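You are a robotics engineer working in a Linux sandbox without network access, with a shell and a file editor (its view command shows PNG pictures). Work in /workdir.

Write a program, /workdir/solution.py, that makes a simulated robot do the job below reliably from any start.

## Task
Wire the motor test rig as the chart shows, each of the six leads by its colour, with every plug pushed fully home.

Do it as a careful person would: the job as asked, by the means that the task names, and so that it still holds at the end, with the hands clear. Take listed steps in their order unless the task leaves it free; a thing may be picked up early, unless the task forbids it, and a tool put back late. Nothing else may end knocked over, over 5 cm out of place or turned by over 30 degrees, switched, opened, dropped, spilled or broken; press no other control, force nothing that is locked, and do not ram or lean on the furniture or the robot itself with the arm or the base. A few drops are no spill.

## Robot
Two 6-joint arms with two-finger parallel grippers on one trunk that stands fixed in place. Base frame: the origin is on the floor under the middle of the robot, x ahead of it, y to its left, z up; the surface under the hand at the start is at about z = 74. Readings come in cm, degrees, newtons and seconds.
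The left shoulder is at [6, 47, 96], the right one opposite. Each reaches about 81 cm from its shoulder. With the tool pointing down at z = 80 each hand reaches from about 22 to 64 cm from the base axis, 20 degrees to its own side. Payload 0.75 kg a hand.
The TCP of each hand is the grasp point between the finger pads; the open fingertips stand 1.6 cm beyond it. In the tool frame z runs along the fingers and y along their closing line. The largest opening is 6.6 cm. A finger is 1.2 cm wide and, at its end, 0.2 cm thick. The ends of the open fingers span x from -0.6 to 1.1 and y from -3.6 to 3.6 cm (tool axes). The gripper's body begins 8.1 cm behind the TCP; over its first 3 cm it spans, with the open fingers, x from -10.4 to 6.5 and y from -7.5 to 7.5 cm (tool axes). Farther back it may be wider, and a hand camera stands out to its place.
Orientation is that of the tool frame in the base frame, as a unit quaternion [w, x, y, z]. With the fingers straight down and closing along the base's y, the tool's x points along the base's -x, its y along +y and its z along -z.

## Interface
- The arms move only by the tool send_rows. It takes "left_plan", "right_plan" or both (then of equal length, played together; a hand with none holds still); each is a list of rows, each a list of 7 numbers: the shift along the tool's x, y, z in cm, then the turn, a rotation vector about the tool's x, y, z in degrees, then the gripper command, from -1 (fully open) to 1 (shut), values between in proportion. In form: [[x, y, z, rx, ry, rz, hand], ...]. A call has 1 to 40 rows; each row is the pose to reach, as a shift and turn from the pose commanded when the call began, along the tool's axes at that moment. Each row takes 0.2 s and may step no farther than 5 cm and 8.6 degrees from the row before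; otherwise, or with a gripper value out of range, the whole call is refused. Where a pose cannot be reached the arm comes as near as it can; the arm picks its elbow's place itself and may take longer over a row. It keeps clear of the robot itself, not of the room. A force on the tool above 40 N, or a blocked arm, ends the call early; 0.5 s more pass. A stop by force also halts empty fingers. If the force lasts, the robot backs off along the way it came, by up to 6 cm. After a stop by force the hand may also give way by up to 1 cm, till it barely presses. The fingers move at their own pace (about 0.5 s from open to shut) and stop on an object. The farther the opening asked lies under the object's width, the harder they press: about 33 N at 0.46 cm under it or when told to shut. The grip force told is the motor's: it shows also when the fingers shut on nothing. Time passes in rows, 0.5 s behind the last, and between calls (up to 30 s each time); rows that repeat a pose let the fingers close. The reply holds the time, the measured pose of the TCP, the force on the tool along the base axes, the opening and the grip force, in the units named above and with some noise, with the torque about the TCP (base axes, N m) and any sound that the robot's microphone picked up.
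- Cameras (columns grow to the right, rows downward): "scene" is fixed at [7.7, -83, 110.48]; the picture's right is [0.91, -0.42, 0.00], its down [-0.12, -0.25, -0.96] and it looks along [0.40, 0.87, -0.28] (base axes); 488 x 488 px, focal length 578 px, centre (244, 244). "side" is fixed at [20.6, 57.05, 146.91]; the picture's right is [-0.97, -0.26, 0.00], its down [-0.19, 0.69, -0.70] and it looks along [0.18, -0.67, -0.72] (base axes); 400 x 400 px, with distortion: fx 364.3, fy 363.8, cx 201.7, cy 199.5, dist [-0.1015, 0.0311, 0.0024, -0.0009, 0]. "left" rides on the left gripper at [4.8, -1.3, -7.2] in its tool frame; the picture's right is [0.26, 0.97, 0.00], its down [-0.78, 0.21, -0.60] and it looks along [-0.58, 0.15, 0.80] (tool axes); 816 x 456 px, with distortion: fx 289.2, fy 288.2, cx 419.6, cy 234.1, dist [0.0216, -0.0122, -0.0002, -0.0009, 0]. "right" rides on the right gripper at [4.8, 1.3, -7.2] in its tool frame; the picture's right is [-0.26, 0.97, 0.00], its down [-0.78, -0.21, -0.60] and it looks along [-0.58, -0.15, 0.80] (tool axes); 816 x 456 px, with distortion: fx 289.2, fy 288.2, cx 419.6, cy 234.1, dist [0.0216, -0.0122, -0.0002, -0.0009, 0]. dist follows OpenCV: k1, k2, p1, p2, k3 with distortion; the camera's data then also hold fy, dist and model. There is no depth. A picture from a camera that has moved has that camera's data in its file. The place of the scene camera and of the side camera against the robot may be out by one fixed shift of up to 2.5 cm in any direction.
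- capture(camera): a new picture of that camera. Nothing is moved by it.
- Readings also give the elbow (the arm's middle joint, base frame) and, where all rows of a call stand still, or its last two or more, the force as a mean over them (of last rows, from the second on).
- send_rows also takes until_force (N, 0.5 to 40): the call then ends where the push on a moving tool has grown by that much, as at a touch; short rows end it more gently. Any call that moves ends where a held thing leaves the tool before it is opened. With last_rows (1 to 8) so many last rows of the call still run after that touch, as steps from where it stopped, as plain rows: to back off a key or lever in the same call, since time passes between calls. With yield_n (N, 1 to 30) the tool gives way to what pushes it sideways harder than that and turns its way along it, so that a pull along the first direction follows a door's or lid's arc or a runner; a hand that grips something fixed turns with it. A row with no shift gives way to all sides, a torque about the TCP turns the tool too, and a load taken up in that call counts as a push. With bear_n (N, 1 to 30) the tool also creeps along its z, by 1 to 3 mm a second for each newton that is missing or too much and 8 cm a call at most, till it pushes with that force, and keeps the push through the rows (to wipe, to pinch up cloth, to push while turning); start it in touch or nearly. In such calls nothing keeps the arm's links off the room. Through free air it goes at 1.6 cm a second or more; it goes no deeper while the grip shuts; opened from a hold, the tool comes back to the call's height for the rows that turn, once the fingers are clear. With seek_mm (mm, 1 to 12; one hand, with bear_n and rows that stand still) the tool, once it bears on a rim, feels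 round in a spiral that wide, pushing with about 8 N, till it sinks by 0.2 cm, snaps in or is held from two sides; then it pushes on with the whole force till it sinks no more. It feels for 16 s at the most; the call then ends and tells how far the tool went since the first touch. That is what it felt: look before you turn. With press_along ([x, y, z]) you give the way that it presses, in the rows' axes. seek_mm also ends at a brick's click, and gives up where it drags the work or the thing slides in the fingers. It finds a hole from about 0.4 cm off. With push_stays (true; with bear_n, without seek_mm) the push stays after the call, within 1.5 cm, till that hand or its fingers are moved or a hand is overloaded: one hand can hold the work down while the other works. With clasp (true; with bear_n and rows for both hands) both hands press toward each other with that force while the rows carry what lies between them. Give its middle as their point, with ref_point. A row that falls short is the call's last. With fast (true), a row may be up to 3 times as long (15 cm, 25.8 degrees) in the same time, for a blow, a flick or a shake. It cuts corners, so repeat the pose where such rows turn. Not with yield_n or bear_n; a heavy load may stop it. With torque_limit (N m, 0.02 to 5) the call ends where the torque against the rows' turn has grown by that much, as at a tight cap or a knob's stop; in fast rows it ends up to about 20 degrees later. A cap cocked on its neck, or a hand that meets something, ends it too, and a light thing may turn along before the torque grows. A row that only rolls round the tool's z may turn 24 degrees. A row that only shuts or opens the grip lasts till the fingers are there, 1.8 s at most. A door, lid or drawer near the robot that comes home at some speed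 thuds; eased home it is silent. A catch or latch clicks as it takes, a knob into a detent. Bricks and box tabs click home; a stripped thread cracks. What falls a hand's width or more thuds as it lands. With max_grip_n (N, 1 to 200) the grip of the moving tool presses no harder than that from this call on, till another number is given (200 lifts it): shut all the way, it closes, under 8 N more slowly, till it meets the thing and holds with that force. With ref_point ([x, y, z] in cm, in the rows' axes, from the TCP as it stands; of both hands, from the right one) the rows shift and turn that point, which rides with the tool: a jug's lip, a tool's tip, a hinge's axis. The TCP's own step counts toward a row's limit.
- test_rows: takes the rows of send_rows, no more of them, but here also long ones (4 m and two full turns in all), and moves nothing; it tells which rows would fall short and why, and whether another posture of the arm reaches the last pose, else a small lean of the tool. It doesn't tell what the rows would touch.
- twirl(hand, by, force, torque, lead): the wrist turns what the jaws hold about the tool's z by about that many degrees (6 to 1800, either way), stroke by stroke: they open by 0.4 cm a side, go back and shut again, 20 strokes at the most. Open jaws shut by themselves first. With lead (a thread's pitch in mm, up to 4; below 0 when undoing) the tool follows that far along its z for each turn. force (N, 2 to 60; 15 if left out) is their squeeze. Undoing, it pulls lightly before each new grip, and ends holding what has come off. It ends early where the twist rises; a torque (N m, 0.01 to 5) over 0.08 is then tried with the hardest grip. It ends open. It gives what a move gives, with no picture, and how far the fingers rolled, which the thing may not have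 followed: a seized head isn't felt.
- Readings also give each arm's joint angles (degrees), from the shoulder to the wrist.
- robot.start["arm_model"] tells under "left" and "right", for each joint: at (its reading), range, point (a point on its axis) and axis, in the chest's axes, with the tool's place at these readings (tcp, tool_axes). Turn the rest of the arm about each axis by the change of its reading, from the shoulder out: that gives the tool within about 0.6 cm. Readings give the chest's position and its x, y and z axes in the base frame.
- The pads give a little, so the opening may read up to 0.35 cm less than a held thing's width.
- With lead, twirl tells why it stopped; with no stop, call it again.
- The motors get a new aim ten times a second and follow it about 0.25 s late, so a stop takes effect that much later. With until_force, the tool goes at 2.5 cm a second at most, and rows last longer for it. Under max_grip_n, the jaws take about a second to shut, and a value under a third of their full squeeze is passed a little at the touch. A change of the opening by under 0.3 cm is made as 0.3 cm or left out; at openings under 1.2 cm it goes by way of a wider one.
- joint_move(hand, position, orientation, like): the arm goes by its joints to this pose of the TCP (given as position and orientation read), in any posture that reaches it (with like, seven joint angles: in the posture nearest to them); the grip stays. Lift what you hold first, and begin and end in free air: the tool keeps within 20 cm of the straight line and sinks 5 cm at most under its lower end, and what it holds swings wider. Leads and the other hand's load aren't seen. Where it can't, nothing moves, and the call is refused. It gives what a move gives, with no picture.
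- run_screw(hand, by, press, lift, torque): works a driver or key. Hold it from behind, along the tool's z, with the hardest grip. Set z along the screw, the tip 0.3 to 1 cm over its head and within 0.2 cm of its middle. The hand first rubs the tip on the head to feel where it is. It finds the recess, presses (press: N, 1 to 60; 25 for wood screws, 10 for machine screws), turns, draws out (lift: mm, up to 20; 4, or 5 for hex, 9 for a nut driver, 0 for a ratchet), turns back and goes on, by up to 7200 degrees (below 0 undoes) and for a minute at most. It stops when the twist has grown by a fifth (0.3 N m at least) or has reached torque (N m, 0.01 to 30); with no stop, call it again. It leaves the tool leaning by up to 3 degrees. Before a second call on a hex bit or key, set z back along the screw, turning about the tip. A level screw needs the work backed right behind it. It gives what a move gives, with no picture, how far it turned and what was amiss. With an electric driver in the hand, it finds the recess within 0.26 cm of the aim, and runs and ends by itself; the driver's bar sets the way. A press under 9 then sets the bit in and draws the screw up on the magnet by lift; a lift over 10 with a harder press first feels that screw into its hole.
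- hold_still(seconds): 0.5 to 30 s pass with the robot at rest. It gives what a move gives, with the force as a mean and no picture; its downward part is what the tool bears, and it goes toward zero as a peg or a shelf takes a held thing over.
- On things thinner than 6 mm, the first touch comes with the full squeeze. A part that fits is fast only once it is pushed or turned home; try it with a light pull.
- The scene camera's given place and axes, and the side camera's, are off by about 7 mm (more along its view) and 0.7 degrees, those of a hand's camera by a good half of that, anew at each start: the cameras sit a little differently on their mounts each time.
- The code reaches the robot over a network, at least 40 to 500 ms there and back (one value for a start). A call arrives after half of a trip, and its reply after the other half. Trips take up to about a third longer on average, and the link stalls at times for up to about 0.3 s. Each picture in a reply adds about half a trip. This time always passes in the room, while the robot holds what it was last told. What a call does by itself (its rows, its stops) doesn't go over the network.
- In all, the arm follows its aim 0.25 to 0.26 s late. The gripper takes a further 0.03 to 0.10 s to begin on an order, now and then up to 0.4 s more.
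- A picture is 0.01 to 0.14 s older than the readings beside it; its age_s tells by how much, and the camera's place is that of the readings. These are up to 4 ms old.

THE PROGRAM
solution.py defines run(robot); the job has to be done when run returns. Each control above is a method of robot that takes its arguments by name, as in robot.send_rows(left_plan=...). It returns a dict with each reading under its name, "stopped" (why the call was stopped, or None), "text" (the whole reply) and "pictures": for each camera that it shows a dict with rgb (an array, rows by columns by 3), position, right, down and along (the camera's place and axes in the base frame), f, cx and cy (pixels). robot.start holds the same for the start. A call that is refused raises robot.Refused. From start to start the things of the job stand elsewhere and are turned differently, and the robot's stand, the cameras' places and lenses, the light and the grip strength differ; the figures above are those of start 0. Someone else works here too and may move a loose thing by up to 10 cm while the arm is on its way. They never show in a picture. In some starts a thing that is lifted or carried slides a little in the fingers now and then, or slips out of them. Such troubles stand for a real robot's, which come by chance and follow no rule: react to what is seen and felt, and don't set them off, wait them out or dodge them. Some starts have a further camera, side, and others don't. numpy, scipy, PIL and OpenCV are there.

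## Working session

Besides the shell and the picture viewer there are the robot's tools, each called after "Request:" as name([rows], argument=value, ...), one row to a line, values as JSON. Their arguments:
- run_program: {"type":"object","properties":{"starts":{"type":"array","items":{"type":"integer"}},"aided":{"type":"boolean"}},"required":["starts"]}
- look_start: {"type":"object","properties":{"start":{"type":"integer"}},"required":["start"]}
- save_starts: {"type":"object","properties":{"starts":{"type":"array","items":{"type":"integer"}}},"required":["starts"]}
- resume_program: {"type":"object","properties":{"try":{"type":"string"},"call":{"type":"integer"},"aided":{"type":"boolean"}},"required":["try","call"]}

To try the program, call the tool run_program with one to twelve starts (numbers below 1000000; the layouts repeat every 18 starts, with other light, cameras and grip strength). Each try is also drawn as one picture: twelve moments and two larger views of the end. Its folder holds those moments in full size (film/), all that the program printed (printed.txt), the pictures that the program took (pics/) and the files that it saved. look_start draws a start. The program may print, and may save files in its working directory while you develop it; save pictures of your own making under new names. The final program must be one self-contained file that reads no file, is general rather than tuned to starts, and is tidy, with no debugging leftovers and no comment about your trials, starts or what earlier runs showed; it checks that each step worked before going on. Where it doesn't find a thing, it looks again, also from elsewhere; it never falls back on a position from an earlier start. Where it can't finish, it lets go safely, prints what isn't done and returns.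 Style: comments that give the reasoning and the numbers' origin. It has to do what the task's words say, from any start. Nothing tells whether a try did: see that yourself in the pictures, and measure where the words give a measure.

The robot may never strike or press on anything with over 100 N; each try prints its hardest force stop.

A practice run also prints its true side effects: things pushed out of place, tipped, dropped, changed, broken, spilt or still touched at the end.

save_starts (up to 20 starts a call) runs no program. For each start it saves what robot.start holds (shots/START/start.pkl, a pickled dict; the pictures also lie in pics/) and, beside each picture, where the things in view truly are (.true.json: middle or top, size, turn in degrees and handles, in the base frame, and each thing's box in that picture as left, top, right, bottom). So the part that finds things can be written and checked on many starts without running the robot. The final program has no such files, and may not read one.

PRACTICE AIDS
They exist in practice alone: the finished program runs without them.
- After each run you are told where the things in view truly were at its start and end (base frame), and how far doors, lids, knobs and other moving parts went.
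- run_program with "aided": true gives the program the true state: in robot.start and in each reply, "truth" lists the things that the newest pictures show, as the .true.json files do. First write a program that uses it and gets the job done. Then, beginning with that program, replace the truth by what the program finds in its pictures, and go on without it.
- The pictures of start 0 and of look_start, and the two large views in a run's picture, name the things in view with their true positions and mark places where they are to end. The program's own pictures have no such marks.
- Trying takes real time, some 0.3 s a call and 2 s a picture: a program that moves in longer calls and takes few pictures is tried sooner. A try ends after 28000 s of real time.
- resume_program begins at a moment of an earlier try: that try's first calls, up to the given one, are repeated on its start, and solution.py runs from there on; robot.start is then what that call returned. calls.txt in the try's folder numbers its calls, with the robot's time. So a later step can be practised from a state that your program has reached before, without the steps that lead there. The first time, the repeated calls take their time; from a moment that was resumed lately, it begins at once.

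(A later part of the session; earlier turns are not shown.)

View /workdir/v/a.png

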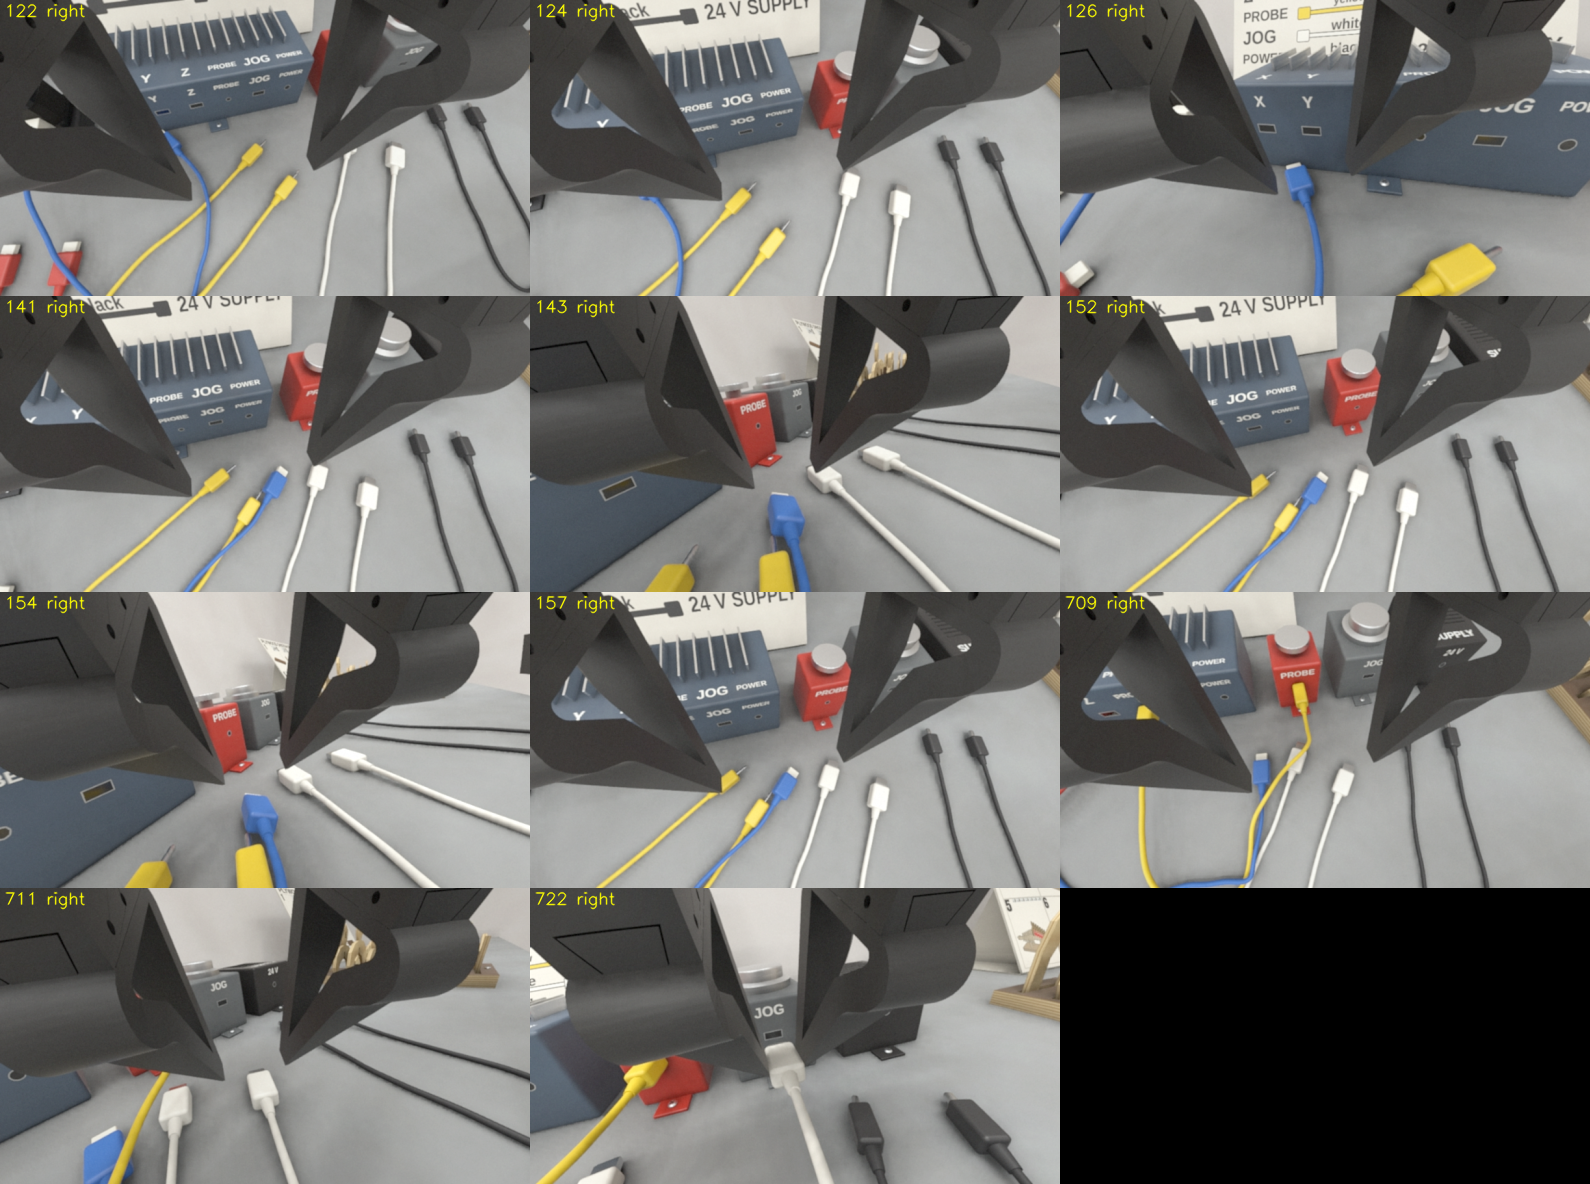

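```bash
cd /workdir/dev; wc -l src/*; cat src/00_head.py src/10_geometry.py src/20_arm.py src/50_motion.py
```

```text
   19 src/00_head.py
   49 src/10_geometry.py
   61 src/20_arm.py
  193 src/30_vision.py
  106 src/40_hand.py
   66 src/45_models.py
  105 src/50_motion.py
   28 src/55_survey.py
  191 src/60_find.py
  199 src/70_plan.py
  309 src/80_job.py
 1326 total
"""Wires the motor test rig."""
import itertools
from typing import NamedTuple

import cv2
import numpy as np
from numpy.linalg import inv, norm
from scipy.ndimage import gaussian_filter1d, map_coordinates
from scipy.spatial import ConvexHull
from scipy.spatial.transform import Rotation

TABLE = 74.0

# How an outline shows in a picture: weights of the step in red, green and blue towards the inside,
# of a step of any colour, and of a thin light line.
EDGE = (0, 0, 0, 1, 0)
LINE = (0, 0, 0, 0, 1)
LIGHT = (1 / 3, 1 / 3, 1 / 3, 0, 0)
DARK = (-1 / 3, -1 / 3, -1 / 3, 0, 0)
# ------------------------------------------------------------------ geometry
# Poses are 4 x 4 matrices, lengths are in cm, and angles in degrees unless marked otherwise.

def rot(vector):
    """Rotation matrix of a rotation vector in degrees."""
    return cv2.Rodrigues(np.radians(np.asarray(vector, float)))[0]


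def rotvec(matrix):
    return Rotation.from_matrix(matrix).as_rotvec(degrees=True)


def pose(position=(0, 0, 0), rotation=None):
    out = np.eye(4)
    out[:3, 3] = position
    if rotation is not None:
        out[:3, :3] = rotation
    return out


def flat_pose(position, heading):
    return pose(position, rot([0, 0, heading]))


def apply(frame, points):
    return np.asarray(points, float) @ frame[:3, :3].T + frame[:3, 3]


def nudged(frame, twist):
    """The frame after a shift and a turn, both given in its own axes."""
    return frame @ pose(twist[:3], rot(twist[3:]))


def between(start, end):
    """The shift and turn that lead from one frame to the other, in the axes of the first."""
    step = inv(start) @ end
    return np.r_[step[:3, 3], rotvec(step[:3, :3])]


def heading_of(frame):
    return np.degrees(np.arctan2(frame[1, 0], frame[0, 0]))


def wrapped(angle):
    return (angle + 180) % 360 - 180


def unit(vectors):
    return vectors / (norm(vectors, axis=-1, keepdims=True) + 1e-12)
# ------------------------------------------------------------------ one arm's kinematics

class Kinematics:
    """One arm's chain, taken from the arm model, and what is known of the errors in its readings.

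    The true joint angles are the read ones plus constant offsets, and the camera sits on the true
    tool at the pose mount. Both start from the given values and are calibrated from pictures.
    """

    def __init__(self, hand, start):
        self.hand, self.side = hand, 1 if hand == "left" else -1
        model = start["arm_model"][hand]
        used = [k for k, (low, high) in enumerate(model["range"]) if high > low]
        self.limits = np.array(model["range"], float)[used]
        points = np.array(model["point"], float)[used]
        self.shoulder = points[1] + np.round(start["chest position"], 1)
        self.upper, self.fore = norm(points[2] - points[1]), norm(points[4] - points[2])
        self.wrist = norm(np.array(model["tcp"]) - points[4])
        bend = np.degrees(np.arccos(unit(points[2] - points[1]) @ unit(points[4] - points[2])))
        self.crook = model["at"][used[2]] - bend  # the elbow's reading when the arm is straight
        self.offsets = np.zeros(6)
        self.given_mount = inv(read_pose(start, hand)) @ camera_pose(start["pictures"][hand])
        self.mount = self.seen_mount = self.given_mount

    def forward(self, joints):
        waist, shoulder, elbow, roll, pitch, spin = joints
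        upper = rot([0, 0, -self.side * waist]) @ rot([0, shoulder + self.crook, 0])
        fore = upper @ rot([0, elbow - self.crook, 0])
        tool = fore @ rot([0, 0, -self.side * roll]) @ rot([0, pitch, 0]) @ rot([0, 0, -self.side * spin])
        return pose(self.shoulder + self.upper * upper[:, 2] + self.fore * fore[:, 2] + self.wrist * tool[:, 2], tool)

    def inverse(self, tool):
        """The joint angles for a tool pose, with the elbow up and the wrist bent down."""
        to_wrist = tool[:3, 3] - self.wrist * tool[:3, 2] - self.shoulder
        waist = np.degrees(np.arctan2(to_wrist[1], to_wrist[0]))
        cosine = (to_wrist @ to_wrist - self.upper ** 2 - self.fore ** 2) / (2 * self.upper * self.fore)
        bend = np.arccos(np.clip(cosine, -1, 1))
        lean = np.arctan2(norm(to_wrist[:2]), to_wrist[2]) - np.arctan2(self.fore * np.sin(bend),
                                                                      self.upper + self.fore * np.cos(bend))
        rest = (rot([0, 0, waist]) @ rot([0, np.degrees(lean + bend), 0])).T @ tool[:3, :3]
        roll, spin = np.degrees([np.arctan2(rest[1, 2], rest[0, 2]), np.arctan2(rest[2, 1], -rest[2, 0])])
        return np.array([-self.side * waist, np.degrees(lean) - self.crook, np.degrees(bend) + self.crook,
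                         -self.side * roll, np.degrees(np.arccos(np.clip(rest[2, 2], -1, 1))), -self.side * spin])

    def slack(self, tool):
        """How far the wrist stays short of the straight arm's length at this pose."""
        return self.upper + self.fore - norm(tool[:3, 3] - self.wrist * tool[:3, 2] - self.shoulder)

    def view(self, picture, gap):
        # The camera's reading has finer steps than the tool's, so the joint angles are taken from it.
        return View(picture, self, self.inverse(camera_pose(picture) @ inv(self.given_mount)), gap)


def read_pose(reply, hand):
    w, x, y, z = reply[hand + "_orientation"]
    return pose(reply[hand + "_position"], Rotation.from_quat([x, y, z, w]).as_matrix())


def camera_pose(picture):
    axes = np.array([picture["right"], picture["down"], picture["along"]], float).T
    return pose(picture["position"], Rotation.from_matrix(axes).as_matrix())
# ------------------------------------------------------------------ moving an arm

class Link:
    """The robot and its latest readings, which both arms share."""

    def __init__(self, robot):
        self.robot, self.reply = robot, robot.start


class Arm(Kinematics):
    """Moves the true tool, as against the read one, to poses in the base frame.

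    Friction makes each joint trail its command by about PLAY degrees in the way it last moved, around a
    sag that gravity sets. The command is put ahead by that much, and the sag is learnt from each move.
    """

    PLAY = np.array([0.1, 0.78, 0.4, 0.3, 0.25, 0.2])
    STIFFNESS = np.array([57, 200, 260, 44, 70, 9])  # N m per radian, measured against the fixed rig

    def __init__(self, hand, link):
        super().__init__(hand, link.reply)
        self.link, self.grip = link, -1.0
        self.command = read_pose(link.reply, hand)
        self.sag = np.array([0, 0.4, -0.1, 0.2, 0.1, 0])

    def reading(self, name):
        return self.link.reply[f"{self.hand}_{name}"]

    @property
    def joints(self):
        return self.inverse(read_pose(self.link.reply, self.hand))

    @property
    def tool(self):
        return self.forward(self.joints + self.offsets)

    @property
    def gap(self):
        return self.reading("finger_gap")

    def look(self):
        return self.view(self.link.robot.capture(camera=self.hand)["pictures"][self.hand], self.gap)

    def send(self, commands, grip, **options):
        """Plays commanded poses as rows, split so that no step is longer than a row may be."""
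        steps = []
        for before, after in zip([self.command] + commands, commands):
            twist = between(before, after)
            parts = int(max(norm(twist[:3]) / 4.8, norm(twist[3:]) / 8.2)) + 1
            steps += [nudged(before, twist * (k + 1) / parts) for k in range(parts)]
        for first in range(0, len(steps), 40):
            rows = [[*map(float, between(self.command, step)), float(grip)] for step in steps[first:first + 40]]
            self.link.reply = self.link.robot.send_rows(**{self.hand + "_plan": rows}, **options)
            self.command, self.grip = steps[first + len(rows) - 1], grip
            stop = self.link.reply["stopped"]
            if stop or "bear_n" in options:
                self.command = reached = read_pose(self.link.reply, self.hand)
                if stop and "row's line" in stop:
                    self.command = min(steps, key=lambda step: norm(step[:3, 3] - reached[:3, 3]))
                return False
        return True

    def course(self, targets, stride):
        """The commanded joint angles for straight lines through the poses, and where and how far the joints end."""
        joints, commands = self.joints, []
        lead, travel = wrapped(self.inverse(self.command) - joints), np.zeros(6)
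        for before, after in zip([self.tool, *targets], targets):
            twist = between(before, after)
            parts = int(max(norm(twist[:3]) / stride, norm(twist[3:]) / 7)) + 1
            for k in range(parts):
                step = wrapped(self.inverse(nudged(before, twist * (k + 1) / parts)) - self.offsets - joints)
                travel = np.where(step * travel > 0, travel + step, step)
                # A joint that has hardly anywhere to go keeps the lead that it has.
                lead = lead + (np.abs(travel) / 0.15).clip(0, 1) * (np.sign(step) * self.PLAY - self.sag - lead)
                joints = joints + step
                commands.append(joints + lead)
        return commands, joints, travel

    def move(self, *targets, gap=None, stride=3.5, rest=0, free=True):
        """Goes through the poses on straight lines; tells whether it got there without a stop."""
        commands, joints, travel = self.course(targets, stride)
        grip = self.grip if gap is None else 1 - gap / 3.3
        arrived = self.send([self.forward(command) for command in commands + commands[-1:] * rest], grip)
        if arrived and free:
            self.sag += np.where(np.abs(travel) > 0.15, 0.6, 0) * wrapped(self.joints - joints).clip(-1, 1)
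        return arrived

    def lean(self, point, force):
        """How far each joint's command must lie ahead for a point that rides with the tool to exert a force."""
        joints = self.joints + self.offsets
        here = apply(self.forward(joints), point)
        levers = np.array([apply(self.forward(joints + step), point) - here for step in 0.1 * np.eye(6)]) / np.radians(0.1)
        return np.degrees(levers @ force / 100 / self.STIFFNESS)

    def settle(self, target, point=(0, 0, 0), within=(0.1, 0.1, 0.1), tries=5):
        """Corrects until a point that rides with the tool is where the target pose puts it, along the base's axes."""
        for _ in range(tries):
            miss = apply(self.tool, point) - apply(target, point)
            if (np.abs(miss) < within).all() and norm(between(self.tool, target)[3:]) < 1.5:
                return True
            self.move(target)
        return False

    def set_gap(self, gap, **options):
        self.send([self.command], 1 - gap / 3.3, **options)
```

```bash
cd /workdir/dev; cat src/80_job.py
```

```text
# ------------------------------------------------------------------ the job

def squared(held):
    """A plug's pose in the tool's frame once the jaws have centred it and set two faces against the pads."""
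    ahead = unit(held[:3, 0] * [1, 0, 1])
    across = np.array([0, np.sign(held[1, 1]), 0])
    return pose(middle_of(held) * [1, 0, 1], np.c_[ahead, across, np.cross(ahead, across)]) @ pose([BODY / 2, 0, 0])


class Job:
    def __init__(self, robot):
        self.link = Link(robot)
        self.arms = [Arm("left", self.link), Arm("right", self.link)]
        self.working = self.bench = None

    # ---- getting about

    def use(self, arm):
        """The arms share the middle of the table, so only one is out at a time."""
        if self.working not in (None, arm):
            self.travel(self.working, parked(self.working), gap=6.6)
        self.working = arm

    def travel(self, arm, target, gap=None, height=8.0):
        """Goes up, across and down, above the plugs that are in their sockets."""
        def above(tool):
            return raised(tool, max(0, self.bench.table + height - tool[2, 3]))

        if above(arm.tool)[2, 3] > arm.tool[2, 3] + 1 and not arm.move(above(arm.tool)):
            return False
        return arm.move(above(target), target, gap=gap)

    # ---- looking

    def survey(self):
        """Calibrates both arms and finds the rig and the plugs; tells whether that worked."""
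        left, right = self.arms
        right.move(parked(right))
        views = []
        for shift in ((0, 0, 0), (-3, 3, 2), (-1, -3, 4)):
            fresh = [look_round(arm, shift) for arm in self.arms]
            views += sum(fresh, [])
            mounted = [calibrate_mount(arm, own[:4]) for arm, own in zip(self.arms, fresh)]
            # Well calibrated rays meet within about a third of a pixel.
            units = all(mounted) and calibrate_joints(self.arms, views) < 0.7 and find_rig(views)
            note("survey", mounted, units and units["driver"][:3, 3], left.offsets, right.offsets)
            if units:
                self.bench = Bench(self.arms, units)
                self.bench.chart(views)
                self.bench.loose = {lead: [fit.frame for fit in self.bench.map.plugs(lead)] for lead in LEADS}
                return True
        return False

    def look_down(self, place):
        """A picture from above a place on the table, taken by the arm on that side."""
        x, y = place[:2]
        arm = self.working if self.working and y * self.working.side > -6 else self.arms[int(y < 0)]
        # Any farther forward, the gripper's body would come near the chart.
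        target = tool_pose([np.clip(x, 26, self.bench.row[0, 3] - 6), y, self.bench.table + 13], 0, -12)
        while arm.slack(target) < 3:
            target[:2, 3] += unit(arm.shoulder[:2] - target[:2, 3])
        self.use(arm)
        self.travel(arm, target, gap=6.6)
        return arm.look()

    def refind(self, lead):
        """Looks for a lead's loose plugs, first where they last lay and then ever farther from there."""
        bench, missing = self.bench, len(self.bench.open_sockets(lead))
        places = [middle_of(plug) for plug in bench.loose[lead]] or [apply(bench.row, [-12, 2.5 * lead.port, 0])]
        last = np.mean(places, axis=0)
        if norm(places[0] - last) < 5:
            places = [last]
        sweep = [apply(bench.row, [depth, along, 0]) for along in range(-40, 41, 10) for depth in (-7, -15, -23)]
        sweep = sorted(sweep, key=lambda place: norm(place - last))
        views, found = [], []
        for place in places + sweep:
            views.append(self.look_down(place))
            if len(views) >= len(places):
                bench.chart(views[-4:])
                found = [fit.frame for fit in bench.map.plugs(lead, missing)]
                if len(found) == missing or found and len(views) >= len(places) + 2:
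                    break
        # What lies in the way is judged from nearly straight above, where height does not shift it.
        def overhead(plug):
            return min(views[-4:], key=lambda view: norm((view.camera[:3, 3] - middle_of(plug))[:2]))

        for plug in found:
            if norm((apply(overhead(plug).tool, [0, 0, 0]) - middle_of(plug))[:2]) > 6:
                views.append(self.look_down(middle_of(plug)))
        if found:
            bench.chart(list({overhead(plug): None for plug in found}))
        bench.loose[lead] = found
        note("  refind", lead.name, len(views), [(middle_of(f), round(heading_of(f)), round(roll_of(f))) for f in found])

    def fit_socket(self, socket, views, plug_in):
        """The socket as some pictures show it; taken from the posture in which it is entered, the arm's errors cancel."""
        frame = self.bench.units[socket.unit]
        parts = UNITS[socket.unit] + placed(self.bench.plugged_parts(socket), inv(frame))
        hidden = {view: placed(socket.lead.solids(), inv(frame) @ plug_in(view)) for view in views}
        fit = fit_model(views, lambda view: parts + hidden[view], frame, [0.2, 0.2, 0.15, 0.4, 0.4, 0.5], (8, 5, 3, 2, 2))
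        note("  socket", round(fit.share, 2), fit.count, between(frame, fit.frame), fit.spread[:3])
        return socket.frame({socket.unit: fit.frame})

    def fit_seated(self, socket, views):
        """The socket, and the fit of a plug's body in or just before it."""
        lead, expected = socket.lead, socket.frame(self.bench.units)
        home = self.fit_socket(socket, views, lambda view: expected)
        parts = lead.solids()[::2] + placed(self.bench.plugged_parts(socket), inv(home))
        sigma = [0.3, 0.06, 0.06, 3 if len(lead.tip) == 3 else 20, 3, 3]
        fits = [fit_model(views, parts, home @ pose([-out, 0, 0]), sigma, (6, 4, 3, 2))
                for out in np.arange(0, lead.tip[0], 0.3)]
        best = max(fits, key=lambda fit: fit.share)
        note("  seated", lead.name, socket.unit, round(best.share, 2), best.count, between(home, best.frame))
        return home, best

    def in_hand(self, arm, lead, held):
        """A picture, and the plug's pose in the tool's frame as it shows it, or None."""
        view = arm.look()
        prior = view.tool @ squared(held)
        best = fit_model([view], lead.solids(), prior, [0.15, 0.05, 0.15, 1, 4, 1], (10, 6, 4, 2, 2))
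        if best.share < 0.5:
            # It may have slid or swung between the pads.
            pivot = pose([-BODY / 2, 0, 0])
            starts = [prior @ pivot @ pose([x, 0, z], rot([0, tilt, 0])) @ inv(pivot)
                      for x in (-0.6, 0, 0.6) for z in (-0.5, 0, 0.3) for tilt in (-20, 0, 20)]
            fits = [fit_model([view], lead.solids(), start, [0.3, 0.05, 0.3, 1, 10, 1], (10, 6, 4, 2, 2)) for start in starts]
            best = max([best._replace(share=best.share + 0.08)] + fits, key=lambda fit: fit.share)
        note("  in hand", round(best.share, 2), best.count, between(prior, best.frame), arm.gap)
        return view, inv(view.tool) @ best.frame if best.share > 0.35 and arm.gap > lead.body[0] else None

    # ---- handling

    def pick(self, way):
        """Takes a plug just off the table; gives its pose in the tool's frame, or None."""
        arm, grasp, lead = way.arm, way.grasp, way.grasp.lead
        target = grasp.site @ fingertips(way.pitch)
        self.use(arm)
        self.travel(arm, raised(target, 3.5), gap=grasp.opening + 0.6 if grasp.by_body else 4.0)
        fit = fit_model([arm.look()], lead.solids(), grasp.plug, [0.4, 0.4, 0.15, 5, 3, 6], (14, 9, 5, 3, 2))
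        note("  hover", round(fit.share, 2), fit.count, between(grasp.plug, fit.frame))
        if fit.share < 0.42:
            return None
        shift = (middle_of(fit.frame) - middle_of(grasp.plug)) * [1, 1, 0]
        target = pose(shift) @ target
        pads = apply(inv(fingertips(way.pitch)), [0, 0, 0])
        arm.move(raised(target, 1.5), gap=grasp.opening)
        arm.settle(raised(target, 1.3), pads, (0.15, 0.15, 0.4), tries=3)
        arm.move(target)
        arm.settle(target, pads, (0.15, 0.15, 0.1), tries=2)
        note("  down", apply(inv(grasp.site), apply(arm.tool, pads) - shift))
        arm.set_gap(0)
        # The pads give by about a millimetre; a cable caught beside the plug shows as a wider opening.
        low, high = (2 * lead.body[0] - 0.3, 2 * lead.body[0] - 0.01) if grasp.by_body else (0.08, 0.75)
        if grasp.by_body and on_its_side(grasp.plug, lead):
            low = 2 * lead.body[1] - 0.3
        note("  shut", arm.gap, arm.reading("gripper_force"))
        if not low < arm.gap < high:
            self.let_go(arm, grasp.opening)
            return None
        held = inv(arm.tool) @ fit.frame
        if grasp.covered:
            # Drawn out backwards, it leaves behind what lies across it.
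            back = min(grasp.back, BODY + RELIEF) + lead.tip[0] + 0.5
            arm.move(pose([0, 0, 0.2] - back * grasp.site[:3, 0]) @ arm.tool, stride=1.0)
        return held

    def let_go(self, arm, opening):
        arm.set_gap(opening)
        arm.move(pose([-0.4, 0, 3]) @ arm.tool)

    def lay_down(self, way, site):
        """Carries what is held to a place, with the fingertips a little higher than they were when taking it."""
        arm, target = way.arm, site @ fingertips(way.pitch)
        if self.travel(arm, raised(target, 1.5), height=7) and arm.gap > 0.08:
            arm.move(raised(target, 0.15))
        self.let_go(arm, way.grasp.opening + 0.3)

    def move_aside(self, way):
        if self.pick(way) is None:
            return False
        site = way.spot @ pose([-way.grasp.back, 0, 0])
        self.lay_down(way, raised(site, way.grasp.site[2, 3] - site[2, 3]))
        plugs = self.bench.loose[way.grasp.lead]
        plugs[:] = [way.spot if plug is way.grasp.plug else plug for plug in plugs]
        return True

    def topple(self, lead, plug):
        """Tips a plug that stands on its narrow side over, by brushing across its top."""
        bench, way = self.bench, np.sign(roll_of(plug)) * (1 if abs(roll_of(plug)) < 75 else self.bench.chance.choice([1, -1]))
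        # The fingertips pass above a plug that lies flat.
        site = flat_pose([*middle_of(plug)[:2], bench.table + 2 * lead.body[1] + 0.05], heading_of(plug))
        for pitch, arm in itertools.product((10, 20, 30, 40), self.arms):
            start, end = (site @ pose([0, side * way, 0]) @ fingertips(pitch) for side in (-1.4, 1.8))
            if bench.can_reach(arm, start, 0) and bench.can_reach(arm, end, 0):
                self.use(arm)
                self.travel(arm, raised(start, 1.5), gap=0)
                arm.settle(start, within=(0.2, 0.2, 0.1), tries=3)
                arm.move(end, stride=0.5)
                note("  topple", arm.hand, pitch, way, between(end, arm.tool))
                return

    def push(self, arm, home, **how):
        """Presses along a socket's axis; tells whether the plug was heard to snap in."""
        arm.send([arm.command] * (3 if "seek_mm" in how else 12), 1, press_along=(arm.tool[:3, :3].T @ home[:3, 0]).tolist(), **how)
        note("  push", how, self.link.reply.get("heard"), str(self.link.reply["stopped"])[30:70], arm.reading("mean force"), arm.reading("wrist_force"), self.link.reply.get(f"the {arm.hand} tool went since the first touch"), "t", self.link.reply["time_s"], "call", self.link.robot.n)
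        return "snap" in str(self.link.reply.get("heard"))

    def insert(self, way, held):
        """Carries the held plug to its socket and pushes it home; tells whether it is in."""
        arm, socket, lead = way.arm, way.socket, way.socket.lead
        home, length, views = socket.frame(self.bench.units), lead.tip[0], []

        def aim(distance, height=0.0):
            return home @ pose([-length - distance, 0, height]) @ inv(held)

        def tip():
            return between(home, arm.tool @ held @ pose([length, 0, 0]))

        held = squared(held)
        self.travel(arm, aim(2.5, 0.8))
        for attempt in range(4):
            for distance in (None, 1.0):
                if distance:
                    arm.move(aim(distance))
                view, held = self.in_hand(arm, lead, held) if arm.gap > lead.body[0] else (None, None)
                if held is None or not (within_reach(arm, aim(-length)) and clear_of_rig(aim(0.1 - length), self.bench.row, 2)):
                    return False
                views.append(view)
            home = self.fit_socket(socket, views[-4:], lambda view: view.tool @ held)
            arm.settle(aim(0.3), apply(held, [length, 0, 0]), (0.15, 0.06, 0.06), tries=6)
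            note("  ready", tip())
            if norm(tip()[1:3]) > 0.25:
                return False
            snapped = self.push(arm, home, bear_n=22, seek_mm=3)
            note("  tip", tip())
            if not snapped and tip()[0] > 0.3:
                snapped = self.push(arm, home, bear_n=30)
                note("  tip", tip())
            if snapped or tip()[0] > length - 0.15:
                return True
            arm.look()
            arm.move(pose(-(2 + max(tip()[0], 0)) * home[:3, 0]) @ arm.tool, stride=1.0)
        return False

    def plug_in(self, way):
        arm, bench, lead = way.arm, self.bench, way.socket.lead
        held = self.pick(way)
        if held is None:
            return False
        if not self.insert(way, held):
            if arm.gap < 0.08:
                # It has slipped out, and lies somewhere below the hand.
                under = flat_pose([*arm.tool[:2, 3], bench.table], 0)
                bench.loose[lead] = [under if plug is way.grasp.plug else plug for plug in bench.loose[lead]]
                self.let_go(arm, way.grasp.opening)
            else:
                arm.move(pose(-1.5 * bench.row[:3, 0]) @ arm.tool)
                self.lay_down(way, way.grasp.site)
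            return False
        arm.set_gap(2 * lead.body[0] + 0.9)
        self.fit_seated(way.socket, [arm.look()])
        self.let_go(arm, 2 * lead.body[0] + 0.9)
        bench.plugged.add(way.socket)
        bench.loose[lead] = [plug for plug in bench.loose[lead] if plug is not way.grasp.plug]
        return True

    def wire(self, lead):
        bench = self.bench
        for attempt in range(10):
            if not bench.open_sockets(lead):
                return
            checkpoint(self)
            self.refind(lead)
            if not bench.loose[lead]:
                return
            way = bench.next_way(lead)
            tipped = [plug for plug in bench.loose[lead] if on_its_side(plug, lead)]
            if tipped and (way is None or way.spot is not None) and attempt % 3 < 2:
                self.topple(lead, tipped[0])
                continue
            if way and way.spot is not None and norm(way.spot[:2, 3] - way.grasp.plug[:2, 3]) > 7:
                bench.chart(bench.map.views + [self.look_down(middle_of(way.spot))])
                way = bench.next_way(lead)
            if way is None:
                note("NO WAY", lead.name)
                return
            note(lead.name, "->", way.socket.unit, way.arm.hand, way.pitch, "back", way.grasp.back, "open", round(way.grasp.opening, 1), "risk", round(way.grasp.risk, 2), "covered" * int(way.grasp.covered), "" if way.spot is None else f"STAGE {way.spot[:2, 3]}", "t", self.link.reply["time_s"], "call", self.link.robot.n)
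            if not (self.plug_in(way) if way.spot is None else self.move_aside(way)):
                note("  FAILED")
                bench.failed.append(way.grasp)

    def inspect(self):
        """Looks at every plug from above."""
        bench = self.bench
        views = [self.look_down(apply(bench.row, [-6, along, 0])) for along in (-34, -22, -7, 5, 20, 31)]
        for socket in SOCKETS:
            place = socket.frame(bench.units)[:3, 3]
            self.fit_seated(socket, sorted(views, key=lambda view: norm(view.camera[:3, 3] - place))[:1])


def run(robot):
    job = Job(robot)
    if restore(job) or job.survey():
        for k in (2, 0, 1, 3, 4, 5):
            job.wire(LEADS[k])
        checkpoint(job)
        job.inspect()
        job.use(None)
        note("OPEN", [(socket.lead.name, socket.unit) for socket in SOCKETS if socket not in job.bench.plugged], "t", job.link.reply["time_s"], "call", robot.n)
```

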